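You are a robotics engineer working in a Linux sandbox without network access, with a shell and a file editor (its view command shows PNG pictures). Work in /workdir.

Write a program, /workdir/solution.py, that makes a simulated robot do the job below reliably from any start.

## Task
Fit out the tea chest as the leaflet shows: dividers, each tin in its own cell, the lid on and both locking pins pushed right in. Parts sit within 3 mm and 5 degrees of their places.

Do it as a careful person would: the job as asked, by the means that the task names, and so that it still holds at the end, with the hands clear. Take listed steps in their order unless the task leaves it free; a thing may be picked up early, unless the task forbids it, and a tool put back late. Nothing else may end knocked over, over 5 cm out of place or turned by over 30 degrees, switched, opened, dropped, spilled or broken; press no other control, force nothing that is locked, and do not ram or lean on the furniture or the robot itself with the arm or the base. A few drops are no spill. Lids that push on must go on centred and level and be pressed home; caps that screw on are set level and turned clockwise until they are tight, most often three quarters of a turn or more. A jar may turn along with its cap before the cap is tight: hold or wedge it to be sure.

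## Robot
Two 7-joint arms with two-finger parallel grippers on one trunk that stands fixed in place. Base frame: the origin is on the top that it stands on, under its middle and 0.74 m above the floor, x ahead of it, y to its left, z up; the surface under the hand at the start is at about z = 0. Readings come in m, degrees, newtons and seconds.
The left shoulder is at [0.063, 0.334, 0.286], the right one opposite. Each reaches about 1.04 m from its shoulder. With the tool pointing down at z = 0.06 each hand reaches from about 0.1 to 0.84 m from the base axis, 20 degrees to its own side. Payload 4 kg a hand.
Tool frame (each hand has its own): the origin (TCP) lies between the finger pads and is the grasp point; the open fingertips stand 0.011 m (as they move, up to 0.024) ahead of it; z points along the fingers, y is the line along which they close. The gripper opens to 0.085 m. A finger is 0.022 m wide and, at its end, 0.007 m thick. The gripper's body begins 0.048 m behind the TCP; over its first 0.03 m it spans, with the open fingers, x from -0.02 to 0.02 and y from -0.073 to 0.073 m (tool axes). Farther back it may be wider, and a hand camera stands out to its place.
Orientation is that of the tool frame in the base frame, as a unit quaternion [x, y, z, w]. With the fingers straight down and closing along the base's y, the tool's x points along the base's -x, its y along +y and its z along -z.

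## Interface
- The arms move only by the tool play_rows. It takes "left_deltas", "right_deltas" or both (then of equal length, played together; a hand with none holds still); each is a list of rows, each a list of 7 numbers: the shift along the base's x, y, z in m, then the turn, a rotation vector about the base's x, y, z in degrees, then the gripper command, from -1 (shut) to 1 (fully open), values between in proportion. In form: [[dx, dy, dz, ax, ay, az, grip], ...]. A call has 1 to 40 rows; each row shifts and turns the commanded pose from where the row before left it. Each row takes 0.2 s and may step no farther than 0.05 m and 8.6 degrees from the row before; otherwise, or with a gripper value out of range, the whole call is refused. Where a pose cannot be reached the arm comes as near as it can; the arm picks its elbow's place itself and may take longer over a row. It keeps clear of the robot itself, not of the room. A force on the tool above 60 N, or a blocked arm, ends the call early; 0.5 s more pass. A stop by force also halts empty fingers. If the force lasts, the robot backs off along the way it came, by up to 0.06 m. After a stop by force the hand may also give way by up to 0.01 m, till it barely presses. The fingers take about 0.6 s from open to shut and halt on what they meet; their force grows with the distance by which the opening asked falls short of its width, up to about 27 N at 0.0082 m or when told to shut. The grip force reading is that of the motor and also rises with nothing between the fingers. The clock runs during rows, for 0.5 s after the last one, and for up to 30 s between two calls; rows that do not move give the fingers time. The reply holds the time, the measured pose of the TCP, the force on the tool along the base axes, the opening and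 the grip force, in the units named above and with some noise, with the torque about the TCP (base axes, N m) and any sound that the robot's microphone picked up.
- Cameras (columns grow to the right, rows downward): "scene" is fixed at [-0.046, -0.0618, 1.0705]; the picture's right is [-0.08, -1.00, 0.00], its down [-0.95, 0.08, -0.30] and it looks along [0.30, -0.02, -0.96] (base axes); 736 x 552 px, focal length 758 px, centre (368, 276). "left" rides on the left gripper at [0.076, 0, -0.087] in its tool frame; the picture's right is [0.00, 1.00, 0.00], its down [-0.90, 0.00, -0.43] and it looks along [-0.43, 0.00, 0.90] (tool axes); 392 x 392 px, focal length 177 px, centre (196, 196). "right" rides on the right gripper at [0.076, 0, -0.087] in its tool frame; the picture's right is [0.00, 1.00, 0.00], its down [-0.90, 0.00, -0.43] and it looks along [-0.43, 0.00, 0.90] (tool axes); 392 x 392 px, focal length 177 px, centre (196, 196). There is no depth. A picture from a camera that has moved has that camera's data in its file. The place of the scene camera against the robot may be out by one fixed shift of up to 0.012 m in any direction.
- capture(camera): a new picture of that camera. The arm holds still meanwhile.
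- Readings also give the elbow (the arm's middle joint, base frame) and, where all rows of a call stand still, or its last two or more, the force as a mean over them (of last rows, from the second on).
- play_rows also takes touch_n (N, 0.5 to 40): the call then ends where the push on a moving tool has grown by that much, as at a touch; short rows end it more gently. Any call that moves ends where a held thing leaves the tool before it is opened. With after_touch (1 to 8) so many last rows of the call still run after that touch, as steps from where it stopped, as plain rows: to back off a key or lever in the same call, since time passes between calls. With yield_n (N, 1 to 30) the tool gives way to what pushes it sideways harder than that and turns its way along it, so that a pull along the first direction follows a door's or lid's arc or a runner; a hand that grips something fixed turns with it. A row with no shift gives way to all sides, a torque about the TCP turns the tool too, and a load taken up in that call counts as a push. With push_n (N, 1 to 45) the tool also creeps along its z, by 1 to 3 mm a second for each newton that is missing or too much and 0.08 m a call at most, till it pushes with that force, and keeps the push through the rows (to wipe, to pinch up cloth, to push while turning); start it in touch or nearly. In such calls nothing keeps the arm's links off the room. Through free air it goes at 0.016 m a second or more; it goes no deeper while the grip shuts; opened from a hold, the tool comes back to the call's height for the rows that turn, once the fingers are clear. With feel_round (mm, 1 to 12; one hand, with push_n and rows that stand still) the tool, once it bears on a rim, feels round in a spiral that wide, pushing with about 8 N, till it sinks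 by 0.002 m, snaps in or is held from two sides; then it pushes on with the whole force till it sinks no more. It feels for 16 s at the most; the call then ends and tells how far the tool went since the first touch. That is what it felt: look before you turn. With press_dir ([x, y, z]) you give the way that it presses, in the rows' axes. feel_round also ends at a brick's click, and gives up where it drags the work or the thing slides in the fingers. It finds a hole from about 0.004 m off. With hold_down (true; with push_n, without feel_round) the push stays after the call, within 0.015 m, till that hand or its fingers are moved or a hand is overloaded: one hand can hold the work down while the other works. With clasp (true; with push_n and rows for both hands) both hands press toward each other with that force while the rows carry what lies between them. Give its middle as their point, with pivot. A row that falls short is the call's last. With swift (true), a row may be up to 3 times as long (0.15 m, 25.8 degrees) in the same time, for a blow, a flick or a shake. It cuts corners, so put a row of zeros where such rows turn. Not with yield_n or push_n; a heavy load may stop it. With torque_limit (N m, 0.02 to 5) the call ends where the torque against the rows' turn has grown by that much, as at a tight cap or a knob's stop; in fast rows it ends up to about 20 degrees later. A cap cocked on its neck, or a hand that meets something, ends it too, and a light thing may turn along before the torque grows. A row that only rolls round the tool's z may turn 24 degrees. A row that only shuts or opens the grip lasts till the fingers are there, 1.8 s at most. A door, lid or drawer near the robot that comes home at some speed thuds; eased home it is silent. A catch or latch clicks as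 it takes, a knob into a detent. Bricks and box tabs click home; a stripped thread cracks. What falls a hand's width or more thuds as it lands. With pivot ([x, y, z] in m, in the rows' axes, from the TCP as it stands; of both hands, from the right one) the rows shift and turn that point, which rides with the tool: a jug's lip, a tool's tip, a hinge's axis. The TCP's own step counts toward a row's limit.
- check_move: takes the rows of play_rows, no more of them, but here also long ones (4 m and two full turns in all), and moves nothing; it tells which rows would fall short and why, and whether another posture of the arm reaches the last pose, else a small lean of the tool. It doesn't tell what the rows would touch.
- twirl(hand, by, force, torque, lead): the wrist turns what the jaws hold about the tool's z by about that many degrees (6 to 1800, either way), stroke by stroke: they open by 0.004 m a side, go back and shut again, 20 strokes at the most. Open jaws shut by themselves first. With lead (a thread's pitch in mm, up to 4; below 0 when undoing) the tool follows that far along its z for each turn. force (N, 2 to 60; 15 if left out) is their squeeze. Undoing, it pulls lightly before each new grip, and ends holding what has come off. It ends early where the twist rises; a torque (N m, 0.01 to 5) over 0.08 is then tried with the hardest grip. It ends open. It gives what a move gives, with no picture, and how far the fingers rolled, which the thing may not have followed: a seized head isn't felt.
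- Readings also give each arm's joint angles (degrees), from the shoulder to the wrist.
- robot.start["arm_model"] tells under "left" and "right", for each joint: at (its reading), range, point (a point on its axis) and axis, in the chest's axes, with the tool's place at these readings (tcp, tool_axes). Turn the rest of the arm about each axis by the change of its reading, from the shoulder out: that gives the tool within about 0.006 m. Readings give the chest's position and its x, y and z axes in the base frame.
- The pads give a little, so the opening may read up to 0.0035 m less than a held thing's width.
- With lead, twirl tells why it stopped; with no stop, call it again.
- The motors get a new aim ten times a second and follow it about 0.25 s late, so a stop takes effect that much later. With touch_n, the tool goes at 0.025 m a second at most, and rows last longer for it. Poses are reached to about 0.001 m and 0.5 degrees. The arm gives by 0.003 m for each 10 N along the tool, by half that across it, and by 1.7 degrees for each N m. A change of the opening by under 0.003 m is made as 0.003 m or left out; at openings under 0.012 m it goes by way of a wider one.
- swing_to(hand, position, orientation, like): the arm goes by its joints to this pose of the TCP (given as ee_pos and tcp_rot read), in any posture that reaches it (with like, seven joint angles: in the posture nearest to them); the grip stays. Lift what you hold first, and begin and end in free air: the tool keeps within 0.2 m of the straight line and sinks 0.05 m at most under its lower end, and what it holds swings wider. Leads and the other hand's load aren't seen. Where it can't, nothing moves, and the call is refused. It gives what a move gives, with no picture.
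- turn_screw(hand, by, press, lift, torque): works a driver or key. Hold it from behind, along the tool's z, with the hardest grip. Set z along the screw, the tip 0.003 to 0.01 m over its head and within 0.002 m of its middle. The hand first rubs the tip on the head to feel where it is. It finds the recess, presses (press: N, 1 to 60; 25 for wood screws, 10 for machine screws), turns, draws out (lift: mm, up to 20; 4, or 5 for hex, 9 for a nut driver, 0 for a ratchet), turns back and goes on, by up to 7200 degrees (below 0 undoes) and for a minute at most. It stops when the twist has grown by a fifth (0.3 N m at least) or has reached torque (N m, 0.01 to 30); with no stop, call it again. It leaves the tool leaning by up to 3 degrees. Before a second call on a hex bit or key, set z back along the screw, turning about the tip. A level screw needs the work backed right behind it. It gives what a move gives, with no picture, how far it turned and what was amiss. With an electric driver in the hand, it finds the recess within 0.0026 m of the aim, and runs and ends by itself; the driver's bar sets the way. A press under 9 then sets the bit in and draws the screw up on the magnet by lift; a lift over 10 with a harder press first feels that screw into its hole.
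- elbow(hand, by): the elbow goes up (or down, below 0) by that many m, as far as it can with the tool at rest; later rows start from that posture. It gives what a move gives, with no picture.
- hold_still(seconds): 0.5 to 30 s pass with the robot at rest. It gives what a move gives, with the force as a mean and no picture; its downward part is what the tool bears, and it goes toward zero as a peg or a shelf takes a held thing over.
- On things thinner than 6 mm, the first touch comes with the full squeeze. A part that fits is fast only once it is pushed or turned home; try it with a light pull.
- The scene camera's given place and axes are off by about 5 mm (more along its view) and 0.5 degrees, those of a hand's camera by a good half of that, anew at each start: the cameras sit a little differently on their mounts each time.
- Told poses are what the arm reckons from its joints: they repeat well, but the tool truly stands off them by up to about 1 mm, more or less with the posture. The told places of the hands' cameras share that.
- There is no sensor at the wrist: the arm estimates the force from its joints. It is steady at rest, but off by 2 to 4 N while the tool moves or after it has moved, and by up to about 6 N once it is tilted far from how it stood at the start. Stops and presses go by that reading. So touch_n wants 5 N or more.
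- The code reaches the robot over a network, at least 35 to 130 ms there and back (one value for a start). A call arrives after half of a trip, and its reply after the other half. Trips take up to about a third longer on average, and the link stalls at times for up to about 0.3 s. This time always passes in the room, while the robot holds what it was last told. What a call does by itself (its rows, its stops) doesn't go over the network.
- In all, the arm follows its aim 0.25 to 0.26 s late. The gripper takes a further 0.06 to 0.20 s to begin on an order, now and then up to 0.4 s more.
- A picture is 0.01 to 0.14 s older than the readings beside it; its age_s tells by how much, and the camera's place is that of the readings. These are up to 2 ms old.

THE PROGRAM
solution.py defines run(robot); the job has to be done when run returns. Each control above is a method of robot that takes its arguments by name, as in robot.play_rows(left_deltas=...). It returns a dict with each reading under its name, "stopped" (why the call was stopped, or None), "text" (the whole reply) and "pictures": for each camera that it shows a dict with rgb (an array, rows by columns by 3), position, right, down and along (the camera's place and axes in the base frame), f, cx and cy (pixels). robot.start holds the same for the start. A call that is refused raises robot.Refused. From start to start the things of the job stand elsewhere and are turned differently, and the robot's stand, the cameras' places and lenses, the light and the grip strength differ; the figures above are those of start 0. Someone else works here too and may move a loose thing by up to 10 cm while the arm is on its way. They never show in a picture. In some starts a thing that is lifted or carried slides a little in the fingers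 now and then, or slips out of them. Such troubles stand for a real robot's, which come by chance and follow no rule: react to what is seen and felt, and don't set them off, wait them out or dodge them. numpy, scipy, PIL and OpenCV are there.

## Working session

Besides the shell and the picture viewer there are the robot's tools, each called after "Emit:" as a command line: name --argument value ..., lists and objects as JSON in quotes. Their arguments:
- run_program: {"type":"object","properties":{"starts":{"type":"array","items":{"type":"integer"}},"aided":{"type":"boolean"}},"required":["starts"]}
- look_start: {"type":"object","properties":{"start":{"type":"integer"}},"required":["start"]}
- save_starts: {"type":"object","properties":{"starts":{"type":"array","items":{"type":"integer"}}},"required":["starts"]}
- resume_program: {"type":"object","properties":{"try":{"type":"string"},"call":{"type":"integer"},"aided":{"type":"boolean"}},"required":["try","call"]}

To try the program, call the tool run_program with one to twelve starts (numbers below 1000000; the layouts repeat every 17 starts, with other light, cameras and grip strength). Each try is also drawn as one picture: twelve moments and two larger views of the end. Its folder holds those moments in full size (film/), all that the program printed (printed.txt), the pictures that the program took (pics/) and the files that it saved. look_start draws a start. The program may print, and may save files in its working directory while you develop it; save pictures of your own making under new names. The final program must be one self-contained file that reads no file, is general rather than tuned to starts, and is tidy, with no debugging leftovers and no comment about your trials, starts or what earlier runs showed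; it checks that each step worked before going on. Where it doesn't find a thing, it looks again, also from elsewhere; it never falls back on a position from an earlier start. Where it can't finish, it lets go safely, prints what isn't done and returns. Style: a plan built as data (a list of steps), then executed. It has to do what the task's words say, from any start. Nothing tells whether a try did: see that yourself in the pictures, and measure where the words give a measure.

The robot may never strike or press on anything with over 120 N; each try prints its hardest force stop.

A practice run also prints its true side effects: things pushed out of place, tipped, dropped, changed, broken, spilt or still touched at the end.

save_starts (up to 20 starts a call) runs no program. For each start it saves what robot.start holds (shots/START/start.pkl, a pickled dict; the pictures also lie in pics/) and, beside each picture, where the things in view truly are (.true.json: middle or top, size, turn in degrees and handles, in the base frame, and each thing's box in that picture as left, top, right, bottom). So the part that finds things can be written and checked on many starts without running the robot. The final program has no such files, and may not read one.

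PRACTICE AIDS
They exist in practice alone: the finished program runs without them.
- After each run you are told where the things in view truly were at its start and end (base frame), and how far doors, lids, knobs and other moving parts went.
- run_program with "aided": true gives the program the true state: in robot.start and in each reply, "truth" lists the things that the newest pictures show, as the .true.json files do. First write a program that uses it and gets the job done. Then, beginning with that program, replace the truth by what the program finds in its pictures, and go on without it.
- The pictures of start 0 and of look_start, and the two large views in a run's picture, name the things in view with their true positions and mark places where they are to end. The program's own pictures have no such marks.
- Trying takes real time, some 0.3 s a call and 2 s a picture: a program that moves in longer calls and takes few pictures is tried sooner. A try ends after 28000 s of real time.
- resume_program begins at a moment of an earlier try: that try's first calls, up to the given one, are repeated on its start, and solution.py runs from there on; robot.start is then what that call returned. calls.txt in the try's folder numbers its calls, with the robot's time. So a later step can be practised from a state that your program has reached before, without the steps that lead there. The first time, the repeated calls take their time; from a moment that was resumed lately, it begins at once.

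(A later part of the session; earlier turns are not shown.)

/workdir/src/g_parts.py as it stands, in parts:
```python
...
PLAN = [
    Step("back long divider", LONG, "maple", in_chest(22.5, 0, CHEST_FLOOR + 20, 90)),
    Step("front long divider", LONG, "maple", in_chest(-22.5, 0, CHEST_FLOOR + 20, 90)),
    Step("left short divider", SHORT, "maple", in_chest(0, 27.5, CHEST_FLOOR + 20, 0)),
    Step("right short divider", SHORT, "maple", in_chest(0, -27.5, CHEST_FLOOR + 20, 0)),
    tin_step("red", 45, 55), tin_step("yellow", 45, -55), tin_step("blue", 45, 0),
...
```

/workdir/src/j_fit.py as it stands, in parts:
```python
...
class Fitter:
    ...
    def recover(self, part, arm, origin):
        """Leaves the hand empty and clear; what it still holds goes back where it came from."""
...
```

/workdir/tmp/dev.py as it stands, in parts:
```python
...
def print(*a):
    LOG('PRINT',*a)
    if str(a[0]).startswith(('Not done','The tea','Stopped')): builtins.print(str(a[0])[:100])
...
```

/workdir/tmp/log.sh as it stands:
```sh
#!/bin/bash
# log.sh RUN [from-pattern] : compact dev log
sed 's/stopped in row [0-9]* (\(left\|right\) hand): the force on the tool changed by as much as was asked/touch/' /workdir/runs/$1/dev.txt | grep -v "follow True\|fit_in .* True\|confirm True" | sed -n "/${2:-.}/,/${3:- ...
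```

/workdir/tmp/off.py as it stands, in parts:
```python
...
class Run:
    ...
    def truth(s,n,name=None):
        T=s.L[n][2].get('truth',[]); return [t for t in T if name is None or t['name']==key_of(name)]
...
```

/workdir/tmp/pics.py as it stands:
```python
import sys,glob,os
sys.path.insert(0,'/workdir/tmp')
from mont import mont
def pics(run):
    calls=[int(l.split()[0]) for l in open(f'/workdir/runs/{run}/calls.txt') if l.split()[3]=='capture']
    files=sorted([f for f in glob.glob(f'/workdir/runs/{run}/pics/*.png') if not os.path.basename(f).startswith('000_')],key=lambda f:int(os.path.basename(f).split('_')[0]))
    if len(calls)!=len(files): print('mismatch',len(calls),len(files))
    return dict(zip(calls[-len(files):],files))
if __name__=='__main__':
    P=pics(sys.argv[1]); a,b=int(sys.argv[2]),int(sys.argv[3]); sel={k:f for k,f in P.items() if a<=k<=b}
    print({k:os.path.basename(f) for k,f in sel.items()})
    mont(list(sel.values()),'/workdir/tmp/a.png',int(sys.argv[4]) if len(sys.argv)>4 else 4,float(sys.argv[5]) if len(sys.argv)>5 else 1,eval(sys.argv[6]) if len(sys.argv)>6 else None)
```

```bash
cd /workdir
W=170 tmp/log.sh 013_start1 "= pink" | grep -v "survey.* \(tin\|divider\)" | cut -c1-160 | head -100
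```

```text
[1033 1616s c61] ===== pink tin
[1037 1623s c62] locate [396.7 187.4  37.7] y121.4 t15.1 2 views merit 0.36 | truth d=[-0.3  2.4  0.7] y-58.0 t16
[1037 1623s c62] choose right cost 0.5 tilts 15/0 w47 open65 drop0 home=True [298.8 -28.2  41.5] y-91.1 t0.0
[1056 1650s c62] picked gap 46.8 held-nominal [0.2 0.3 0.8] | truth d=[-0.5  0.5 -0. ] y-60.0 t15
[1067 1666s c62]   inspect 1 views d(tool) [-0.5  0.1 -0.5] [-0.1  2.9  0. ] sup 0.46 | truth d=[-0.1  0.2  0.2] y89.0 t2
[1072 1673s c62]    stop: touch [299.2 -27.4  80. ] F [-3.9, 1.7, 2.2] touch 7
[1073 1674s c62]   stroke True part-goal [-0.2  0.1  0.8] F [-5.6 -0.5 12.9] gap 46.8
[1080 1686s c63]   shortfall -0.3 [-1.2  1.6 -0.9] [1.7 0.  0.2] | truth d=[ 1.5  0.5 -1.4] y89.0 t0
[1080 1686s c63] ===== white tin
[1105 1742s c68]   survey lid [380.9 375.9  12.5] y3.5 t0.0
[1105 1742s c68]   survey left pin [ 651.6 -161.1   14.8] y-10.5 t0.0
[1105 1742s c68]   survey right pin [ 424.9 -174.3   21.4] y90.6 t0.0
[1105 1742s c68]   flat 1726
[1112 1762s c68] locate [163.  351.   31.5] y152.0 t0.0 2 views merit 0.31 | truth d=[-0.   1.  -0.5] y152.0 t0
[1112 1762s c69] choose right cost 5.8 tilts 15/15 w37 open55 drop14 home=True [303.1  27.1  41.5] y-91.0 t0.0
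[1133 1796s c69] picked gap 37.1 held-nominal [0.2 0.3 0.1] | truth d=[-1.7  1.4 -0.6] y151.0 t1
[1145 1812s c70]   inspect 1 views d(tool) [ 1.3 -0.  -0.2] [-0.1 -0.3  0.1] sup 0.60 | truth d=[-0.4 -0.6 -0. ] y-91.0 t1
[1150 1818s c70]   stroke True part-goal [-0.3 -0.1 14.1] F [-2.2  2.   2.8] gap 37.1
[1157 1826s c70]   shortfall 1.4 [0.6 0.3 0.2] [ 1.7 -1.4  0.9] | truth d=[ 1.2 -0.5 -0.3] y-90.0 t0
[1157 1826s c70] ===== lid
[1164 1839s c70] locate [383.6 374.4  10.2] y3.7 t2.1 2 views merit 0.37 | truth d=[ 2.8 -0.1  1.1] y-86.0 t0
[1164 1839s c70] choose left cost 0.3 tilts 2/0 w26 open52 drop0 home=True [347.8  26.1  40. ] y-1.3 t0.0
[1182 1859s c70] picked gap 25.9 held-nominal [-0.   0.3  0.2] | truth d=[ 2.2 -0.1  0.8] y-86.0 t0
[1184 1862s c70]   follow False chest [347.8  26.1   0. ] y-1.3 t0.0
[1202 1892s c71]   inspect 2 views d(tool) [-0.4 -1.5 -0.1] [-0.3 -0.3  0.1] sup 0.28 | truth d=[2.3 1.6 1. ] y-91.0 t0
[1207 1899s c71]    stop: touch [349.1  26.6 117.9] F [1.5, 0.3, -0.9] touch 7
[1208 1900s c71]   stroke True part-goal [-0.1 -0.4  0.6] F [1.  1.4 9.1] gap 25.9
[1215 1908s c71]   shortfall 3.0 [-0.5 -1.6  0.7] [-0.3  1.4  0.2] | truth d=[2.6 0.3 0.7] y-91.0 t0
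[1215 1908s c71] confirm False
[1219 1912s c72] locate [348.2  28.3  40.3] y-0.8 t0.0 2 views merit 0.39 | truth d=[1.2 1.3 0.3] y-91.0 t0
[1219 1912s c72]   shortfall 0.3 [-1.1 -0.5  0.3] [-0.  -0.   0.6] | truth d=[1.2 1.3 0.3] y-91.0 t0
[1219 1912s c72] ===== left pin
[1252 1983s c77]   survey left pin [ 427.  -226.8   24.3] y-88.6 t0.0
[1252 1983s c77]   survey right pin [ 424.8 -172.8   20.1] y91.6 t0.0
[1252 1983s c77]   flat 1852
[1257 1997s c78] locate [ 427.7 -228.1   21. ] y-87.6 t0.0 2 views merit 0.34 | truth d=[0.8 0.9 2. ] y-87.0 t0
[1257 1997s c78] choose right cost 0.9 tilts 0/0 w12 open19 drop0 home=True [347.3 119.1  48.1] y89.3 t0.0
[1273 2020s c78]    stop: touch [ 428.9 -241.7   39.9] F [-1.8, 0.5, 2.9] touch 6
[1277 2025s c78] picked gap 11.5 held-nominal [-0.1 -0.5 -0.9] | truth d=[-0.6  0.5 -0. ] y-87.0 t0
[1293 2052s c79]   inspect 2 views d(tool) [0. 0. 0.] [0. 0. 0.] sup 0.25 | truth d=[ 0.4 -0.2 -0.3] y89.0 t0
[1301 2059s c79]   stroke False part-goal [-0.1  5.7  0.6] F [ 2.3  9.2 -0.1] gap 11.5
[1308 2072s c81]   inspect 2 views d(tool) [-4.5 -0.1  7.9] [-0.   7.4 -0. ] sup 0.28 | truth d=[-0.3 -4.8 -7.7] y88.0 t0
[1316 2079s c82]   stroke False part-goal [-0.4  8.8  1.9] F [-1.7  8.5  1.3] gap 11.5
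[1318 2080s c82]   inspect 1 views d(tool) [0. 0. 0.] [0. 0. 0.] sup 0.39 | truth d=[ 0.2 -6.5 -6.8] y88.0 t8
[1326 2087s c82]   stroke False part-goal [-0.   8.8  1.8] F [-2.3  9.1 -0.8] gap 11.5
[1328 2089s c82]   inspect 1 views d(tool) [0. 0. 0.] [0. 0. 0.] sup 0.39 | truth d=[-0.3 -5.9 -7.4] y89.0 t8
[1336 2096s c82]   stroke False part-goal [-0.3  8.3 -0.5] F [-3.7  9.9 -1.7] gap 11.5
[1338 2097s c82]   inspect 1 views d(tool) [0. 0. 0.] [0. 0. 0.] sup 0.35 | truth d=[ 0.3 -5.6 -7. ] y89.0 t8
[1346 2104s c82]   stroke False part-goal [-1.2  8.3  0.7] F [-1.9 10.4 -0.2] gap 11.5
[1348 2105s c82]   inspect 1 views d(tool) [0. 0. 0.] [0. 0. 0.] sup 0.43 | truth d=[ 0.4 -6.1 -6.4] y89.0 t8
[1355 2113s c82]    stop: touch [348.2 136.   75.8] F [-2.1, 3.5, 2.1] touch 7
[1357 2115s c83]   stroke False part-goal [1.3 8.4 0.2] F [-2.9  9.6  1.6] gap 11.5
[1362 2124s c83]   inspect 2 views d(tool) [ 2.8 -0.1 -4.1] [ 0. -2.  0.] sup 0.29 | truth d=[-0.1 -3.1 -2.9] y89.0 t8
[1367 2130s c83]    stop: touch [345.4 134.2  73.6] F [-2.8, 2.7, 1.5] touch 7
[1368 2130s c83]   stroke False part-goal [-1.8 11.8  0.9] F [-2.8  2.7  1.5] gap 11.5
[1370 2131s c84]   inspect 1 views d(tool) [0. 0. 0.] [0. 0. 0.] sup 0.40 | truth d=[ 0.4 -2.3 -2.9] y89.0 t6
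[1376 2136s c84]   stroke False part-goal [ 2.1 11.  -1.1] F [-1.7  8.3  1.1] gap 11.5
[1378 2138s c84]   inspect 1 views d(tool) [0. 0. 0.] [0. 0. 0.] sup 0.38 | truth d=[ 0.5 -3.1 -3.5] y89.0 t5
[1383 2143s c84]    stop: touch [345.4 134.3  72.5] F [-2.8, 3.7, 0.1] touch 7
[1384 2143s c84]   stroke False part-goal [-1.2 11.1 -0.3] F [-2.8  3.7  0.1] gap 11.5
[1386 2144s c84]   inspect 1 views d(tool) [0. 0. 0.] [0. 0. 0.] sup 0.33 | truth d=[ 0.4 -2.2 -2.7] y89.0 t6
[1391 2150s c84]    stop: touch [347.9 134.2  75.4] F [-2.0, 1.0, 0.8] touch 7
[1392 2150s c84]   stroke False part-goal [ 1.4 11.7  2.6] F [-2.   1.   0.8] gap 11.5
[1394 2151s c84]   inspect 1 views d(tool) [0. 0. 0.] [0. 0. 0.] sup 0.38 | truth d=[-0.2 -2.9 -3.1] y90.0 t6
[1399 2157s c84]    stop: touch [347.1 134.2  74.9] F [-1.9, 2.9, 0.1] touch 7
[1400 2157s c84]   stroke False part-goal [ 0.2 11.3  2.2] F [-1.9  2.9  0.1] gap 11.5
[1402 2158s c84]   inspect 1 views d(tool) [0. 0. 0.] [0. 0. 0.] sup 0.35 | truth d=[ 0.1 -2.5 -3.7] y89.0 t6
[1412 2167s c84]   stroke True part-goal [ 0.5 -1.  -3.2] F [-1.7  7.2 -0.6] gap 11.5
[1419 2176s c85]   shortfall 1.7 [1.6 0.5 0.4] [ 0.  -0.6 -0.4] | truth d=[-0.2  0.4  0.5] y89.0 t7
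[1419 2176s c85] ===== right pin
[1424 2184s c85] locate [ 425.2 -173.3   19.9] y91.8 t0.0 2 views merit 0.36 | truth d=[ 0.1 -0.3  0.9] y93.0 t0
[1424 2184s c85] choose left cost 0.9 tilts 0/0 w12 open19 drop0 home=True [345.  -81.2  48.1] y-90.7 t0.0
[1440 2216s c85]    stop: touch [ 424.8 -158.9   40.3] F [-0.2, 0.9, 3.1] touch 6
[1444 2221s c85] picked gap 11.5 held-nominal [-0.1 -0.2 -0.7] | truth d=[0.1 0.4 0.1] y92.0 t0
[1460 2252s c87]   inspect 2 views d(tool) [0. 0. 0.] [0. 0. 0.] sup 0.16 | truth d=[-0.4 -0.7  0.2] y-92.0 t0
[1470 2261s c88]   stroke True part-goal [-2.6  0.2  0.9] F [-1.3 -4.6  2.3] gap 11.5
[1477 2270s c88]   shortfall 1.0 [ 0.8 -0.5 -3.2] [-0.   0.1  2.6] | truth d=[ 1.  -0.7 -3.1] y-91.0 t7
[1477 2270s c88] ===== left pin
[1482 2277s c88] locate [349.  108.5  42. ] y91.5 t0.0 2 views merit 0.36 | truth d=[ 1.  -0.5 -6. ] y89.0 t7
[1482 2277s c88]   shortfall None [ 1.4  0.8 -6.1] [-0.  -0.   2.2] | truth d=[ 1.  -0.5 -6. ] y89.0 t7
[1482 2277s c88]   shortfall None [ 1.4  0.8 -6.1] [-0.  -0.   2.2] | truth d=[ 1.  -0.5 -6. ] y89.0 t7
[1482 2277s c88] choose left cost 2.9 tilts 10/10 w12 open19 drop0 home=True [349.8 107.   48.1] y89.3 t0.0
[1498 2295s c89] RECOVER Setback('the fingertips did not find what it lies on')
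[1500 2297s c89] PRINT left pin: the fingertips did not find what it lies on
[1506 2307s c89] locate [345.  109.4  41.8] y83.9 t0.0 2 views merit 0.33 | truth d=[-2.9  0.4 -6.2] y89.0 t7
[1506 2307s c89]   shortfall None [ 2.3  4.8 -6.3] [-0.  -0.  -5.4] | truth d=[-2.9  0.4 -6.2] y89.0 t7
[1506 2307s c89]   shortfall None [ 2.3  4.8 -6.3] [-0.  -0.  -5.4] | truth d=[-2.9  0.4 -6.2] y89.0 t7
[1506 2307s c89] choose right cost 2.9 tilts 10/10 w12 open19 drop0 home=True [349.8 107.   48.1] y89.3 t0.0
[1523 2332s c89] RECOVER Setback('the fingertips did not find what it lies on')
[1525 2335s c89] PRINT left pin: the fingertips did not find what it lies on
[1532 2347s c90] locate [350.4 111.1  46.1] y86.6 t0.0 2 views merit 0.33 | truth d=[ 2.4  2.1 -1.9] y89.0 t7
[1532 2347s c90]   shortfall 4.2 [ 4.  -0.5 -2. ] [ 0.   0.  -2.7] | truth d=[ 2.4  2.1 -1.9] y89.0 t7
[1532 2347s c90]   shortfall 4.2 [ 4.  -0.5 -2. ] [ 0.   0.  -2.7] | truth d=[ 2.4  2.1 -1.9] y89.0 t7
[1532 2347s c90] PRESS
[1532 2347s c90]   shortfall 4.2 [ 4.  -0.5 -2. ] [ 0.   0.  -2.7] | truth d=[ 2.4  2.1 -1.9] y89.0 t7
[1532 2347s c90]   shortfall 4.2 [ 4.  -0.5 -2. ] [ 0.   0.  -2.7] | truth d=[ 2.4  2.1 -1.9] y89.0 t7
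[1532 2347s c90]   shortfall 4.2 [ 4.  -0.5 -2. ] [ 0.   0.  -2.7] | truth d=[ 2.4  2.1 -1.9] y89.0 t7
[1532 2347s c90]   shortfall 4.2 [ 4.  -0.5 -2. ] [ 0.   0.  -2.7] | truth d=[ 2.4  2.1 -1.9] y89.0 t7
[1547 2371s c90]   shortfall 1.1 [1.  0.4 0.5] [-0.   0.1  1.4] | truth d=[-0.2  0.4  0.6] y89.0 t7
[1547 2371s c90] ===== right pin
```

```bash
cd /workdir && for s in 3 13; do W=150 tmp/log.sh 013_start$s "= left pin" | grep -v "survey" | cut -d' ' -f1,4-; done; W=150 tmp/log.sh 013_start6 "= left pin" | grep -v "survey.* \(tin\|divider\)\|d(tool) \[0. 0. 0.\]\|stop: touch" | cut -d' ' -f1,4- | head -70
```

```text
[825 ===== left pin
[831 locate [ 460.6 -398.4   19.5] y88.1 t0.0 2 views merit 0.50 | truth d=[ 0.7 -0.4  0.5] y89.0 t0
[831 choose right cost 1.0 tilts 0/0 w12 open19 drop0 home=True [334.1 -82.6  48.1] y90.0 t0.0
[847    stop: touch [ 461.1 -385.4   40.5] F [-1.9, -1.1, 1.3] touch 6
[851 picked gap 11.6 held-nominal [ 0.5 -0.2 -0.4] | truth d=[ 0.5 -0.9  1.1] y89.0 t0
[867   inspect 2 views d(tool) [0. 0. 0.] [0. 0. 0.] sup 0.34 | truth d=[ 0.4 -1.   0.8] y90.0 t0
[876    stop: touch [333.4 -69.6  71.2] F [-1.1, 0.5, 1.2] touch 7
[877    stop: touch [333.3 -69.9  71.2] F [-1.0, 1.1, 1.6] touch 10
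[878   stroke True part-goal [-0.9  0.8  1.2] F [-1.   1.1  1.6] gap 11.6
[885   shortfall 0.6 [ 0.4  0.7 -1.1] [-0.  -0.2 -2.1] | truth d=[-0.  -0.7 -1. ] y90.0 t7
[885 ===== right pin
[890 locate [ 458.9 -453.5   19.8] y-91.4 t0.0 2 views merit 0.52 | truth d=[-0.2  0.5  0.8] y-91.0 t0
[890 choose right cost 1.7 tilts 0/0 w12 open19 drop0 home=True [ 333.8 -270.1   48.1] y-89.9 t0.0
[905    stop: touch [ 458.5 -467.3   40.3] F [-1.1, 0.1, 0.8] touch 6
[909 picked gap 11.6 held-nominal [-0.4 -0.1 -0.5] | truth d=[-0.7  1.   0.2] y-91.0 t0
[923   inspect 2 views d(tool) [0. 0. 0.] [0. 0. 0.] sup 0.28 | truth d=[-0.5  0.4  0.1] y-90.0 t1
[929   stroke False part-goal [ -0.6 -10.1   0.7] F [-1.1 -0.5  0.1] gap 11.6
[934   inspect 2 views d(tool) [0. 0. 0.] [0. 0. 0.] sup 0.28 | truth d=[-0.4  0.2  0.6] y-90.0 t1
[939   stroke False part-goal [  0.2 -10.4   0.7] F [-2.1 -0.6  1.6] gap 11.6
[941   inspect 1 views d(tool) [0. 0. 0.] [0. 0. 0.] sup 0.31 | truth d=[0.2 0.  0.5] y-90.0 t0
[950    stop: touch [ 334.2 -281.6   71.7] F [-1.1, -2.7, 0.9] touch 7
[951    stop: touch [ 334.2 -281.    71.7] F [-0.6, 0.2, 0.0] touch 10
[952   stroke True part-goal [ 0.2 -2.2  1.4] F [-0.6  0.2  0. ] gap 11.6
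[959   shortfall 0.5 [ 0.3 -0.3 -0.9] [-0.   0.2  1.9] | truth d=[-0.5  1.1 -0.8] y-90.0 t7
[959 ===== left pin
[966 locate [333.8 -79.9  49. ] y91.9 t0.0 2 views merit 0.36 | truth d=[-0.2 -0.9  1. ] y90.0 t7
[966   shortfall -0.2 [-0.4 -0.2  0.9] [0.  0.  1.9] | truth d=[-0.2 -0.9  1. ] y90.0 t7
[966 ===== right pin
[972 locate [ 332.8 -268.    47.9] y-82.2 t0.0 2 views merit 0.36 | truth d=[-1.1  0.  -0.1] y-90.0 t7
[972   shortfall 2.1 [ 1.5 -1.  -0.2] [-0.   0.   7.8] | truth d=[-1.1  0.  -0.1] y-90.0 t7
[973 PRINT The tea chest is fitted out.
[863 ===== left pin
[870 locate [ 439.8 -220.7   18.9] y-90.0 t0.0 2 views merit 0.45 | truth d=[-0.2  0.3 -0.1] y-90.0 t0
[870 choose right cost 1.5 tilts 0/0 w12 open19 drop0 home=True [333.8 120.   48.1] y89.9 t0.0
[886    stop: touch [ 439.6 -234.7   39.9] F [-2.8, 1.0, 0.8] touch 6
[890 picked gap 11.6 held-nominal [-0.4  0.3 -0.7] | truth d=[ 0.7 -0.2  0. ] y-90.0 t0
[906   inspect 2 views d(tool) [0. 0. 0.] [0. 0. 0.] sup 0.30 | truth d=[-0.2  0.5  0.4] y90.0 t0
[915    stop: touch [333.8 132.4  70.9] F [-0.2, 2.8, 1.5] touch 7
[917   stroke True part-goal [-0.5  1.6  0.9] F [-1.5  9.8  0.6] gap 11.6
[924   shortfall 0.6 [ 0.5  1.1 -2.1] [-0.  -0.1 -1.8] | truth d=[-1.3 -0.8 -2. ] y90.0 t7
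[924 ===== right pin
[930 locate [ 439.7 -165.9   18.9] y90.7 t0.0 2 views merit 0.45 | truth d=[-0.3 -0.9 -0.1] y90.0 t0
[930 choose left cost 1.2 tilts 0/0 w12 open19 drop0 home=True [333.2 -70.3  48.1] y-90.2 t0.0
[948    stop: touch [ 440.2 -151.9   40. ] F [-0.2, -0.8, 2.5] touch 6
[952 picked gap 11.6 held-nominal [-0.5  0.7 -0.5] | truth d=[-0.3 -0.6 -0.2] y90.0 t0
[969   inspect 2 views d(tool) [0. 0. 0.] [0. 0. 0.] sup 0.26 | truth d=[0.9 0.6 0.5] y-90.0 t0
[979   stroke True part-goal [1.2 0.1 0.8] F [ 2.3 -3.   0.8] gap 11.6
[986   shortfall 0.5 [ 0.3 -0.7 -1.6] [-0.   0.2  1.5] | truth d=[-0.9  0.1 -1.5] y-91.0 t7
[986 ===== left pin
[991 locate [332.8 118.5  46.3] y91.4 t0.0 2 views merit 0.49 | truth d=[-0.3 -1.5 -1.7] y90.0 t7
[991   shortfall 0.1 [-0.  -0.5 -1.8] [ 0.  -0.   1.3] | truth d=[-0.3 -1.5 -1.7] y90.0 t7
[991 ===== right pin
[1000 locate [333.2 -68.7  48. ] y-92.3 t0.0 2 views merit 0.42 | truth d=[ 0.2  0.3 -0. ] y-91.0 t7
[1000   shortfall 0.4 [ 0.2  0.5 -0.1] [ 0.   0.  -2.4] | truth d=[ 0.2  0.3 -0. ] y-91.0 t7
[1002 PRINT The tea chest is fitted out.
[934 ===== left pin
[939 locate [ 427.1 -137.1   20.1] y-86.4 t0.0 2 views merit 0.44 | truth d=[0.1 0.9 1.1] y-86.0 t0
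[939 choose right cost 1.0 tilts 0/0 w12 open19 drop0 home=True [333.9 221.2  48.1] y89.8 t0.0
[955 RECOVER Setback('the fingers shut to 0.0 mm on it')
[957 PRINT left pin: the fingers shut to 0.0 mm on it
[964 locate [ 435.4 -235.4   14.8] y-92.3 t0.0 3 views merit 0.41 | truth d=[-0.7  1.6 -0.2] y-93.0 t55
[964 choose left cost 1.6 tilts 0/0 w12 open19 drop0 home=True [333.9 221.2  48.1] y89.8 t0.0
[983 picked gap 11.7 held-nominal [-0.2 -0.5  3.1] | truth d=[-1.3  0.7  0.2] y-93.0 t61
[997 REFUSED swing_to it found no way there; nothing moved
[1005   stroke False part-goal [ 0.  10.1  1.1] F [0.8 4.3 2.8] gap 11.7
[1010   inspect 2 views d(tool) [ 3.1 -0.1  0.5] [-0.   6.6 -0. ] sup 0.22 | truth d=[-0.1  1.9  0.8] y90.0 t61
[1021   stroke False part-goal [1.  3.8 0.5] F [ 0.4 -0.6 -1.3] gap 11.7
[1023   inspect 1 views d(tool) [-6.3 -0.1  8.2] [ 0.  -0.2  0. ] sup 0.39 | truth d=[ 0.2 -5.6 -7.2] y90.0 t61
[1032   stroke False part-goal [0.9 8.2 1.5] F [ 0.7  0.7 -0.2] gap 11.7
[1043   stroke False part-goal [ 0.2  8.3 -1.7] F [ 1.3 -0.3 -0.5] gap 11.7
[1054   stroke False part-goal [-0.9  8.4 -0.3] F [-0.5  0.7  0.4] gap 11.7
[1065   stroke False part-goal [ 1.1  7.7 -0.3] F [ 0.9 -0.3 -0.7] gap 11.7
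[1087   stroke False part-goal [0.9 9.2 1.4] F [ 0.6  0.1 -0.5] gap 11.7
[1098   stroke False part-goal [ 1.   7.7 -1.9] F [ 0.2 -1.   0.2] gap 11.7
[1109   stroke False part-goal [-1.9  9.  -1.2] F [ 1.4  0.3 -0.2] gap 11.7
[1120   stroke False part-goal [1.6 8.4 1.4] F [ 1.3  0.7 -0.5] gap 11.7
[1131   stroke False part-goal [-0.   8.   2.3] F [ 0.7  0.8 -1.3] gap 11.7
[1142   stroke False part-goal [ 0.5  7.6 -2.2] F [1.4 7.9 1.1] gap 11.7
[1143 RECOVER Setback('it does not go in')
[1149 PRINT left pin: it does not go in
[1155 locate [329.9 220.9   4.5] y88.6 t0.0 2 views merit 0.24 | truth d=[-1.  -2.1 -1.5] y91.0 t61
[1155 choose right cost 2.2 tilts 0/0 w12 open19 drop0 home=True [331.1 200.1  48.1] y90.6 t0.0
[1177 picked gap 11.7 held-nominal [-0.1  0.3  2.7] | truth d=[-0.6 -1.5  1.1] y90.0 t61
[1191   inspect 2 views d(tool) [ 2.5 -0.   1.3] [0. 7. 0.] sup 0.22 | truth d=[-0.3  0.7 -0.4] y91.0 t60
[1202   stroke True part-goal [-0.5  2.2 -0.2] F [ 1.6  8.6 -3.5] gap 11.7
[1209   shortfall 1.3 [ 0.9  1.4 -2.3] [-0.  -0.6 -4.8] | truth d=[-1.2 -0.4 -2.2] y91.0 t60
[1209 ===== right pin
[1215 locate [423.7 -82.2  19.5] y92.8 t0.0 2 views merit 0.46 | truth d=[ 0.6 -0.2  0.5] y94.0 t0
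[1215 choose left cost 1.2 tilts 0/0 w12 open19 drop0 home=True [332.9  10.7  48.1] y-89.5 t0.0
[1236 picked gap 11.7 held-nominal [ 0.1 -0.  -0.4] | truth d=[-0.5  0.6  0.1] y93.0 t1
[1252   inspect 2 views d(tool) [-8.   0.   9.5] [-0.  -2.4 -0. ] sup 0.35 | truth d=[-0.4  7.4 -9.7] y-90.0 t0
[1261   stroke False part-goal [ 0.4 -7.2  0.1] F [ 0.2 -8.  -1.3] gap 11.7
[1268   inspect 2 views d(tool) [-4.3 -0.   3.7] [ 0.  -8.8 -0. ] sup 0.36 | truth d=[ -0.2  10.6 -14.2] y-90.0 t3
[1276   stroke False part-goal [-0.5 -4.9 -0.2] F [ 1.6 -4.8 -2.1] gap 11.7
[1286   stroke False part-goal [ 1.1 -4.7  0.9] F [ 1.1 -5.7 -2.3] gap 11.7
[1296   stroke False part-goal [-0.1 -5.  -0.9] F [ 1.4 -1.4  0. ] gap 11.7
[1304   stroke False part-goal [ 1.4 -5.   0.4] F [-1.2 -5.7 -1.1] gap 11.7
[1314   stroke False part-goal [-0.9 -5.1  0.2] F [ 2.2 -5.4 -0.4] gap 11.7
[1329   stroke False part-goal [ 1.9 -5.2  2.4] F [ 0.9 -5.9 -2.2] gap 11.7
[1339   stroke False part-goal [-0.4 -5.  -1.4] F [ 0.3 -1.7  1.4] gap 11.7
[1349   stroke False part-goal [ 1.7 -4.8 -1.5] F [ 0.4 -4.8  0.5] gap 11.7
[1359   stroke False part-goal [-0.4 -5.   1.5] F [ 0.4 -3.  -1.4] gap 11.7
[1369   stroke False part-goal [ 0.5 -4.7  2.6] F [ 0.6 -2.1 -1. ] gap 11.7
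[1379   stroke False part-goal [ 1.2 -5.1 -2.9] F [-0.8 -5.6 -1.4] gap 11.7
[1380 RECOVER Setback('it does not go in')
[1391 put_down [423.4 -81.7  13.5] y92.7 t0.2 | truth d=[  5.4 -19.7  -9.5] y68.0 t90
[1392 PRINT right pin: it does not go in
[1397 locate [410.9 -55.2  17.5] y-34.3 t0.0 2 views merit 0.18 | truth d=[-6.3  5.3 -5.5] y68.0 t90
[1397 choose right cost 1.7 tilts 0/0 w12 open19 drop0 home=True [332.5  13.8  48.1] y-89.4 t0.0
[1417 picked gap 11.7 held-nominal [-0.8  0.5 -0.3] | truth d=[-6.6  5.1 -3.4] y176.0 t90
[1429   inspect 2 views d(tool) [3.6 0.1 0. ] [-0.   8.7 -0. ] sup 0.22 | truth d=[ 1.2  4.5 -3.4] y112.0 t90
[1437   stroke False part-goal [ 0.6 -4.6 -0.7] F [-1.1 -1.7 -0.9] gap 11.7
[1450   stroke False part-goal [ 0.6 -4.7 -0.2] F [-0.5 -2.1  0.4] gap 11.7
[1460   stroke False part-goal [ 0.1 -4.7  0.1] F [ 0.6 -0.9  0.2] gap 11.7
[1470   stroke False part-goal [ 0.9 -5.2 -1.6] F [-0.7 -0.7  0.3] gap 11.7
[1480   stroke False part-goal [ 1.6 -4.6 -0.6] F [-0.7 -5.3  0.2] gap 11.7
[1490   stroke False part-goal [-0.8 -4.3 -0.3] F [-0.8 -2.4  1.2] gap 11.7
[1505   stroke False part-goal [ 1.2 -4.5  0.8] F [-0.6 -3.2 -0.8] gap 11.7
[1515   stroke False part-goal [-0.9 -4.3 -1.4] F [-0.6 -2.3  0.3] gap 11.7
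[1528   stroke False part-goal [ 1.2 -4.1 -2.1] F [ 0.  -0.1 -0.4] gap 11.7
[1541   stroke False part-goal [-1.1 -6.1  2.2] F [ 0.4  2.5 -0.4] gap 11.7
[1543   inspect 1 views d(tool) [-6.6  0.1  7.2] [ 0.  -8.6  0. ] sup 0.39 | truth d=[ 0.1 12.7 -8.3] y89.0 t86
[1553   stroke True part-goal [0.3 2.9 2.5] F [-0.9  0.6 -1.4] gap 11.7
[1560 confirm False
[1568 locate [304.3   4.3   5.9] y20.1 t0.0 3 views merit 0.38 | truth d=[-1.7 -0.3 -0.1] y21.0 t9
```

```bash
cd /workdir && cat > tmp/s2.py <<'E'
from off import *
run,a,b=sys.argv[1],int(sys.argv[2]),int(sys.argv[3]); r=Run(run)
F={int(l[1:].split()[0]):l.split('chest')[1].strip() for l in open(r.dir+'/dev.txt') if 'follow' in l}
for n in range(a,b+1):
    name,kw,rep=r.L[n]
    h=kw.get('hand') or kw.get('camera') or ('left' if 'left_deltas' in kw else 'right')
    if name=='swing_to': continue
    if name=='capture': print(n,'cap',h,F.get(n,'')); continue
    p=np.array(rep[h+'_ee_pos']); pins=[t for t in rep.get('truth',[]) if t['name']=='locking pin' and np.linalg.norm(t['centre']-p)<.06]; lid=r.truth(n,'lid')
    print(n,h[0],np.sum(kw[h+'_deltas'],0)[:3]*1000,'->',p*1000,'F',rep[h+'_force'],'STOP' if rep['stopped'] else '',[(np.array(t['centre'])*1000).round().astype(int).tolist()+[t['yaw'],t['tilt']] for t in pins+lid])
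E
python3 tmp/s2.py 013_start3 915 955; python3 tmp/s2.py 013_start1 1293 1302
```

```text
915 r [-0.68  0.09 -0.6 ] -> [ 333.2 -299.4  131.8] F [-1.6, -1.3, 0.8]  [[333, -287, 109, -90.0, 0], [334, -176, 75, -90.0, 0]]
916 r [  0.52  -0.71 -61.67] -> [ 333.  -300.6   69.6] F [-1.7, -0.9, 1.7]  [[333, -288, 47, -90.0, 0], [334, -176, 75, -90.0, 0]]
917 r [0.72 0.49 0.53] -> [ 334.1 -300.2   71.1] F [-2.6, -1.2, 1.8]  [[334, -288, 49, -91.0, 0], [334, -176, 75, -90.0, 0]]
918 r [-0.38  0.09 -0.97] -> [ 333.9 -300.3   69.6] F [-2.1, -1.4, 1.9]  [[334, -288, 47, -90.0, 0], [334, -176, 75, -90.0, 0]]
919 r [-0.18  0.19  0.53] -> [ 333.7 -299.4   70. ] F [-2.0, -1.1, 0.3]  [[334, -287, 48, -90.0, 1], [334, -176, 75, -90.0, 0]]
920 cap right 
922 cap left 
924 r [ 0.44 -2.12  0.03] -> [ 333.7 -301.6   70.2] F [-1.3, -0.3, -0.2]  [[334, -289, 48, -90.0, 0], [334, -176, 75, -90.0, 0]]
925 r [ 0.54 -0.02 -0.07] -> [ 334.4 -302.1   69.9] F [-1.5, 0.0, -0.4]  [[335, -290, 48, -90.0, 0], [334, -176, 75, -90.0, 0]]
926 r [-0.16  0.48  0.23] -> [ 334.8 -300.8   70. ] F [-1.5, -0.5, 0.0]  [[335, -288, 48, -89.0, 0], [334, -176, 75, -90.0, 0]]
927 r [-0.56 -0.82  0.13] -> [ 333.9 -301.6   70. ] F [-2.1, -0.6, -0.6]  [[334, -289, 48, -90.0, 1], [334, -176, 75, -90.0, 0]]
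928 r [-0.03 10.33  0.  ] -> [ 333.4 -292.2   70.7] F [-1.1, -0.5, 0.1]  [[334, -280, 48, -90.0, 1], [334, -176, 75, -90.0, 0]]
929 cap right [ 333.8 -174.6    0. ] y0.0 t0.0
930 r [ 0.02 -9.42  0.  ] -> [ 333.8 -301.    70.5] F [-1.8, 0.6, 0.0]  [[334, -288, 48, -90.0, 1], [334, -176, 75, -90.0, 0]]
931 cap right 
933 cap left 
935 r [-0.12 -0.63 -0.37] -> [ 333.5 -301.6   69.2] F [-2.7, 0.0, 0.0]  [[334, -289, 47, -90.0, 0], [334, -176, 75, -90.0, 0]]
936 r [0.08 0.07 0.93] -> [ 333.8 -301.4   70.4] F [-1.9, -0.4, -0.3]  [[334, -289, 48, -91.0, 0], [334, -176, 75, -90.0, 0]]
937 r [-0.22 -0.13 -0.27] -> [ 333.7 -301.5   70.2] F [-2.1, -1.2, 0.3]  [[334, -289, 48, -90.0, 0], [334, -176, 75, -90.0, 0]]
938 r [ 0.02 10.5   0.  ] -> [ 333.8 -291.3   70.8] F [-2.1, -0.6, 1.6]  [[334, -279, 48, -90.0, 0], [334, -175, 75, -90.0, 0]]
939 cap right [ 333.7 -173.5    0. ] y-0.0 t0.0
940 r [ -0.02 -10.23   0.  ] -> [ 333.2 -301.9   70.5] F [-1.5, 0.2, -1.3]  [[333, -289, 48, -90.0, 0], [334, -175, 75, -90.0, 0]]
941 cap right [ 333.3 -173.9    0. ] y0.4 t0.0
942 r [0.96 2.55 0.93] -> [ 334.6 -298.5   71.7] F [-2.5, -0.2, -0.1]  [[335, -286, 49, -89.0, 0], [334, -175, 75, -90.0, 0]]
943 r [-0.44 -0.85 -0.27] -> [ 334.3 -299.9   71.5] F [-2.0, 0.2, -0.1]  [[334, -287, 49, -90.0, 1], [334, -175, 75, -90.0, 0]]
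944 r [-0.14  0.55 -0.07] -> [ 334.2 -299.2   71. ] F [-2.0, -1.0, 1.3]  [[334, -287, 49, -89.0, 0], [334, -175, 75, -90.0, 0]]
945 r [-0.04 -0.15  0.43] -> [ 334.4 -299.2   71.1] F [-2.2, -1.0, 1.3]  [[334, -287, 49, -90.0, 0], [334, -175, 75, -90.0, 0]]
946 r [-0.07 10.35  0.  ] -> [ 333.7 -289.    71.8] F [-0.7, -0.5, 0.5]  [[334, -277, 49, -90.0, 1], [334, -175, 75, -90.0, 0]]
947 cap right [ 333.8 -173.2    0. ] y-0.2 t0.0
948 r [-0.04  5.97  0.  ] -> [ 334.2 -283.2   71.6] F [-1.2, -1.0, 0.8]  [[334, -271, 49, -90.0, 1], [334, -175, 75, -90.0, 0]]
949 cap right [ 333.7 -173.2    0. ] y0.1 t0.0
950 r [-0.04  6.23  0.  ] -> [ 334.2 -281.6   71.7] F [-1.1, -2.7, 0.9] STOP [[334, -269, 49, -90.0, 1], [334, -175, 75, -90.0, 0]]
951 r [-0.04  6.2   0.  ] -> [ 334.2 -281.    71.7] F [-0.6, 0.2, 0.0] STOP [[334, -269, 49, -90.0, 1], [334, -173, 75, -90.0, 0]]
952 cap right [ 333.7 -171.7    0. ] y0.1 t0.0
953 r [0. 0. 0.] -> [ 334.1 -281.3   71.7] F [-2.0, -0.1, -0.5]  [[334, -269, 48, -90.0, 7], [334, -173, 75, -90.0, 0]]
954 r [  0.08 -12.     0.  ] -> [ 333.8 -293.5   71.3] F [-2.7, 0.2, -0.1]  [[334, -269, 48, -90.0, 7], [334, -173, 75, -90.0, 0]]
955 r [ 0.   0.  58.5] -> [ 333.7 -293.   130.3] F [-0.8, -0.1, -0.1]  [[334, -173, 75, -90.0, 0]]
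1294 r [-0.57 -0.66  0.35] -> [348.9 149.7  70.2] F [-3.0, 1.4, 0.7]  [[348, 138, 48, 89.0, 0], [347, 27, 75, -91.0, 0]]
1295 r [-0.47  0.04  0.25] -> [347.7 150.2  70. ] F [-2.5, 1.6, 0.5]  [[347, 138, 48, 89.0, 0], [347, 27, 75, -91.0, 0]]
1296 r [ 0.73 -0.46  0.45] -> [348.9 149.4  71. ] F [-1.9, 1.2, 0.8]  [[348, 137, 48, 89.0, 1], [347, 27, 75, -91.0, 0]]
1297 r [-0.47  0.34 -0.55] -> [347.7 149.6  70.7] F [-1.9, 1.7, 2.0]  [[347, 137, 48, 88.0, 0], [347, 27, 75, -91.0, 0]]
1298 r [ -0.27 -10.27   0.  ] -> [348.3 139.5  70.9] F [-0.4, 4.1, 1.2]  [[348, 127, 48, 88.0, 0], [347, 26, 75, -91.0, 0]]
1299 cap right [346.2  25.1   0. ] y-1.2 t0.0
1300 r [-0.12 -4.76  0.  ] -> [348.4 137.3  71.1] F [2.3, 9.2, -0.1]  [[348, 125, 49, 88.0, 0], [347, 26, 75, -91.0, 0]]
1301 cap right [346.4  24.5   0. ] y-1.4 t0.0
1302 r [ 0.32 12.43  0.  ] -> [347.4 146.4  70.1] F [-2.0, -0.2, 2.4]  [[347, 134, 48, 88.0, 0], [347, 26, 75, -91.0, 0]]
```

```bash
cd /workdir
W=160 tmp/log.sh 013_start4 "= green" | grep -v "survey.* \(divider\|pin\)" | cut -d' ' -f1,4- | head -60;  W=160 tmp/log.sh 013_start8 "= orange" | grep -v "survey.* \(divider\|pin\)" | cut -d' ' -f1,4- | head -50
```

```text
[430 ===== green tin
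[436 locate [ 83.1 163.4  31.5] y20.2 t0.0 2 views merit 0.39 | truth d=[ 0.1  0.4 -0.5] y-160.0 t0
[436 choose right cost 0.7 tilts 0/0 w47 open65 drop0 home=True [283.2  29.8  41.5] y-90.0 t0.0
[457 picked gap 46.8 held-nominal [ 0.2 -0.6 -0.6] | truth d=[ 0.2 -0.1 -1. ] y-159.0 t1
[458    stop: stopped (right hand): the held thing left the tool [137.4 142.5 177.4] F [-0.9, 1.1, 1.5] touch None
[458    SOUND ['heard: thud']
[458 RECOVER Slipped('it slipped out of the fingers')
[459 PRINT green tin: it slipped out of the fingers
[466 locate [136.2 140.3  31.5] y67.3 t0.0 2 views merit 0.56 | truth d=[ 0.2 -0.7 -0.5] y-113.0 t0
[466 choose right cost 0.7 tilts 0/0 w47 open65 drop0 home=True [283.2  29.8  41.5] y-90.0 t0.0
[487 picked gap 46.8 held-nominal [-0.2  0.5 -0.4] | truth d=[ 0.4 -0.1 -0.1] y-113.0 t0
[498   inspect 1 views d(tool) [-0.1 -0.  -0.2] [-0.   0.5  0. ] sup 0.36 | truth d=[-0.1 -0.9  0.3] y90.0 t0
[503    stop: touch [284.7  30.1  81.1] F [1.0, -0.4, 2.1] touch 7
[504   stroke True part-goal [0.5 1.2 0.3] F [-0.9 -2.2 11.7] gap 46.8
[511   shortfall 1.2 [-1.3  0.7  0.6] [ 1.4 -0.1  0.5] | truth d=[-0.  -0.1  0.1] y90.0 t0
[511 ===== orange tin
[518 locate [155.  277.   36.8] y-161.2 t14.8 2 views merit 0.41 | truth d=[1.  0.  0.8] y-159.0 t16
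[518 choose right cost 3.9 tilts 22/15 w47 open65 drop0 home=True [284.  -80.3  41.5] y-90.2 t0.0
[540 picked gap 46.8 held-nominal [-0.2  0.4  0.4] | truth d=[-0.2 -0.9  0.6] y-161.0 t16
[553   inspect 1 views d(tool) [ 0.2 -0.2  0.4] [-0.1  1.6  0.1] sup 0.50 | truth d=[-0.1 -0.1  0.3] y-90.0 t1
[558    stop: touch [290.2 -80.6  83.6] F [0.3, 0.3, 2.4] touch 7
[559   stroke True part-goal [0.7 0.  0.3] F [-1.  -0.9 12.1] gap 46.8
[566   shortfall 1.0 [ 0.3 -0.2  0.7] [ 0.5 -0.5 -0.6] | truth d=[ 0.2 -0.5  0.2] y-91.0 t0
[566 ===== black tin
[571 locate [ 136.2 -409.5   37.6] y19.5 t13.6 2 views merit 0.43 | truth d=[ 0.2 -0.5  1.6] y20.0 t14
[571 choose right cost 4.8 tilts 46/60 w37 open55 drop0 home=False [412.6 -39.3  29.8] y-90.0 t0.0
[589    stop: stopped in row 5 (right hand): the held thing left the tool [ 147.2 -405.3  171.5] F [-1.1, 0.2, 1.8] touch None
[589 RECOVER Slipped('it slipped out of the fingers')
[590 PRINT black tin: it slipped out of the fingers
[599 locate [ 143.7 -476.9   18.5] y-19.0 t90.0 2 views merit 0.64 | truth d=[-1.3 -0.9 -0.5] y-19.0 t90
[599 choose left cost 8.8 tilts 45/45 w47 open65 drop0 home=False [97.6 80.7 18.2] y-135.0 t90.0
[617 RECOVER Setback('the left hand fell short of its aim')
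[619 PRINT black tin: the left hand fell short of its aim
[626 locate [ 143.5 -477.1   18.5] y-18.0 t90.0 2 views merit 0.44 | truth d=[-1.5 -1.1 -0.5] y-19.0 t90
[626 choose NONE
[657   survey black tin [ 144.2 -477.    18.5] y-18.8 t90.0
[657   survey purple tin [417.1 129.1  38.8] y33.3 t0.0
[657   survey white tin [ 50.8 228.7  39.1] y105.9 t11.0
[657   survey lid [344.  300.2   9.1] y179.9 t0.0
[657   flat 1786
[657 choose left cost 10.3 tilts 45/45 w47 open65 drop0 home=False [97.6 80.7 18.2] y-135.0 t90.0
[662 locate [ 143.1 -478.1   18.6] y161.7 t90.0 2 views merit 0.45 | truth d=[-1.9 -2.1 -0.4] y-19.0 t90
[662 choose NONE
[689   survey black tin [ 144.6 -476.1   21.7] y-19.1 t91.6
[689   survey purple tin [416.9 129.4  40.9] y33.1 t0.0
[689   survey white tin [ 46.5 232.7  31.5] y108.5 t0.0
[689   survey lid [344.4 300.6   9.3] y-0.1 t0.0
[689   flat 1797
[689 choose NONE
[689 PRINT black tin: no grip reaches it
[694 locate [ 142.9 -477.8   18.5] y161.9 t90.0 2 views merit 0.42 | truth d=[-2.1 -1.8 -0.5] y-19.0 t90
[694 choose NONE
[722   survey black tin [ 144.3 -476.1   18.5] y-18.6 t90.0
[722   survey purple tin [416.6 130.   39.2] y34.3 t0.0
[722   survey white tin None
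[722   survey lid [343.6 300.    7.5] y179.9 t0.0
[722   flat 1708
[722 choose NONE
[722 PRINT black tin: no grip reaches it
[727 locate [ 143.2 -477.9   18.6] y161.6 t90.0 2 views merit 0.45 | truth d=[-1.8 -1.9 -0.4] y-19.0 t90
[512 ===== orange tin
[518 locate [ 65.2 220.4  18.5] y100.2 t90.0 2 views merit 0.39 | truth d=[-2.8 -0.6 -0.5] y-80.0 t90
[518 choose right cost 8.0 tilts 30/60 w47 open65 drop0 home=False [103.3  59.3  29.8] y135.0 t0.0
[529 RECOVER Setback('it is no longer where it was')
[531 PRINT orange tin: it is no longer where it was
[539 locate [ 65.2 220.3  18.5] y100.2 t90.0 2 views merit 0.39 | truth d=[-2.8 -0.7 -0.5] y-80.0 t90
[539 choose right cost 9.2 tilts 30/60 w47 open65 drop0 home=False [103.3  59.3  29.8] y135.0 t0.0
[550 RECOVER Setback('it is no longer where it was')
[552 PRINT orange tin: it is no longer where it was
[560 locate [ 65.2 220.3  18.5] y100.5 t90.0 2 views merit 0.40 | truth d=[-2.8 -0.7 -0.5] y-80.0 t90
[560 choose right cost 10.0 tilts 30/60 w47 open65 drop0 home=False [103.3  59.3  29.8] y135.0 t0.0
[571 RECOVER Setback('it is no longer where it was')
[573 PRINT orange tin: it is no longer where it was
[581 locate [ 65.2 220.6  18.5] y100.3 t90.0 2 views merit 0.38 | truth d=[-2.8 -0.4 -0.5] y-80.0 t90
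[581 choose right cost 10.8 tilts 30/60 w47 open65 drop0 home=False [ -76.7 -105.7   29.8] y-45.0 t0.0
[600 picked gap 47.2 held-nominal [-0.2  0.9  0.4] | truth d=[-0.7  0.1  2.3] y-81.0 t90
[600 RECOVER Setback('the right arm finds no way there')
[602   inspect 1 views d(tool) [-0.7  0.1  3. ] [-0.1  0.7  0.2] sup 0.63 | truth d=[ 0.2  0.4 -1.3] y-81.0 t90
[607    stop: touch [ 37.3 215.8  40.3] F [0.1, 1.0, -1.1] touch 8
[610 put_down [ 65.2 220.4  17.8] y100.0 t90.0 | truth d=[ 0.2  0.4 -1.2] y-80.0 t90
[611 PRINT orange tin: the right arm finds no way there
[621 locate [ 63.1 219.5  18.5] y99.8 t90.0 2 views merit 0.39 | truth d=[-1.9 -0.5 -0.5] y-80.0 t90
[621 choose right cost 11.8 tilts 30/60 w47 open65 drop0 home=False [103.3  59.3  29.8] y135.0 t0.0
[632 RECOVER Setback('it is no longer where it was')
[634 PRINT orange tin: it is no longer where it was
[642 locate [ 63.1 219.7  18.5] y100.1 t90.0 2 views merit 0.37 | truth d=[-1.9 -0.3 -0.5] y-80.0 t90
[642 choose right cost 13.3 tilts 30/60 w47 open65 drop0 home=False [103.3  59.3  29.8] y135.0 t0.0
[653 RECOVER Setback('it is no longer where it was')
[655 PRINT orange tin: it is no longer where it was
[663 locate [ 63.  219.7  18.5] y99.7 t90.0 2 views merit 0.38 | truth d=[-2.  -0.3 -0.5] y-80.0 t90
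[663 choose NONE
[694   survey orange tin [ 67.  222.1  33.3] y9.5 t4.0
[694   survey black tin [ 155.8 -438.8   40.5] y34.4 t0.0
[694   survey purple tin [405.1 109.8  36.9] y108.9 t42.6
[694   survey white tin [ -3.4 213.4  31.5] y161.9 t0.0
[694   survey lid [293.5 249.6   8.4] y-0.0 t0.0
[694   flat 1853
[694 choose left cost 5.9 tilts 34/30 w47 open56 drop0 home=True [ 233.8 -131.    41.5] y-90.1 t0.0
[701 locate [ 63.3 219.8  18.5] y100.3 t90.0 2 views merit 0.28 | truth d=[-1.7 -0.2 -0.5] y-80.0 t90
[701 choose right cost 16.0 tilts 30/60 w47 open65 drop0 home=False [-76.7 104.3  29.8] y-90.0 t0.0
[724 picked gap 47.2 held-nominal [0.8 0.4 0.2] | truth d=[-0.8  1.3 -0.5] y-80.0 t90
[724 RECOVER Setback('the right arm finds no way there')
[726   inspect 1 views d(tool) [-1.  -0.2 -0.9] [ 0.   0.8 -0.1] sup 0.35 | truth d=[-1.   0.6 -0.2] y-80.0 t90
[731    stop: touch [ 47.5 216.8  36.3] F [-0.7, 0.8, 0.1] touch 8
[734 put_down [ 64.2 220.4  19.1] y100.4 t90.3 | truth d=[-0.8  0.4  0.1] y-80.0 t90
[735 PRINT orange tin: the right arm finds no way there
[735 fit_in orange tin False
[740 PRINT Not done: orange tin, black tin, purple tin, pink tin, white tin, lid, left pin, right pin
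```

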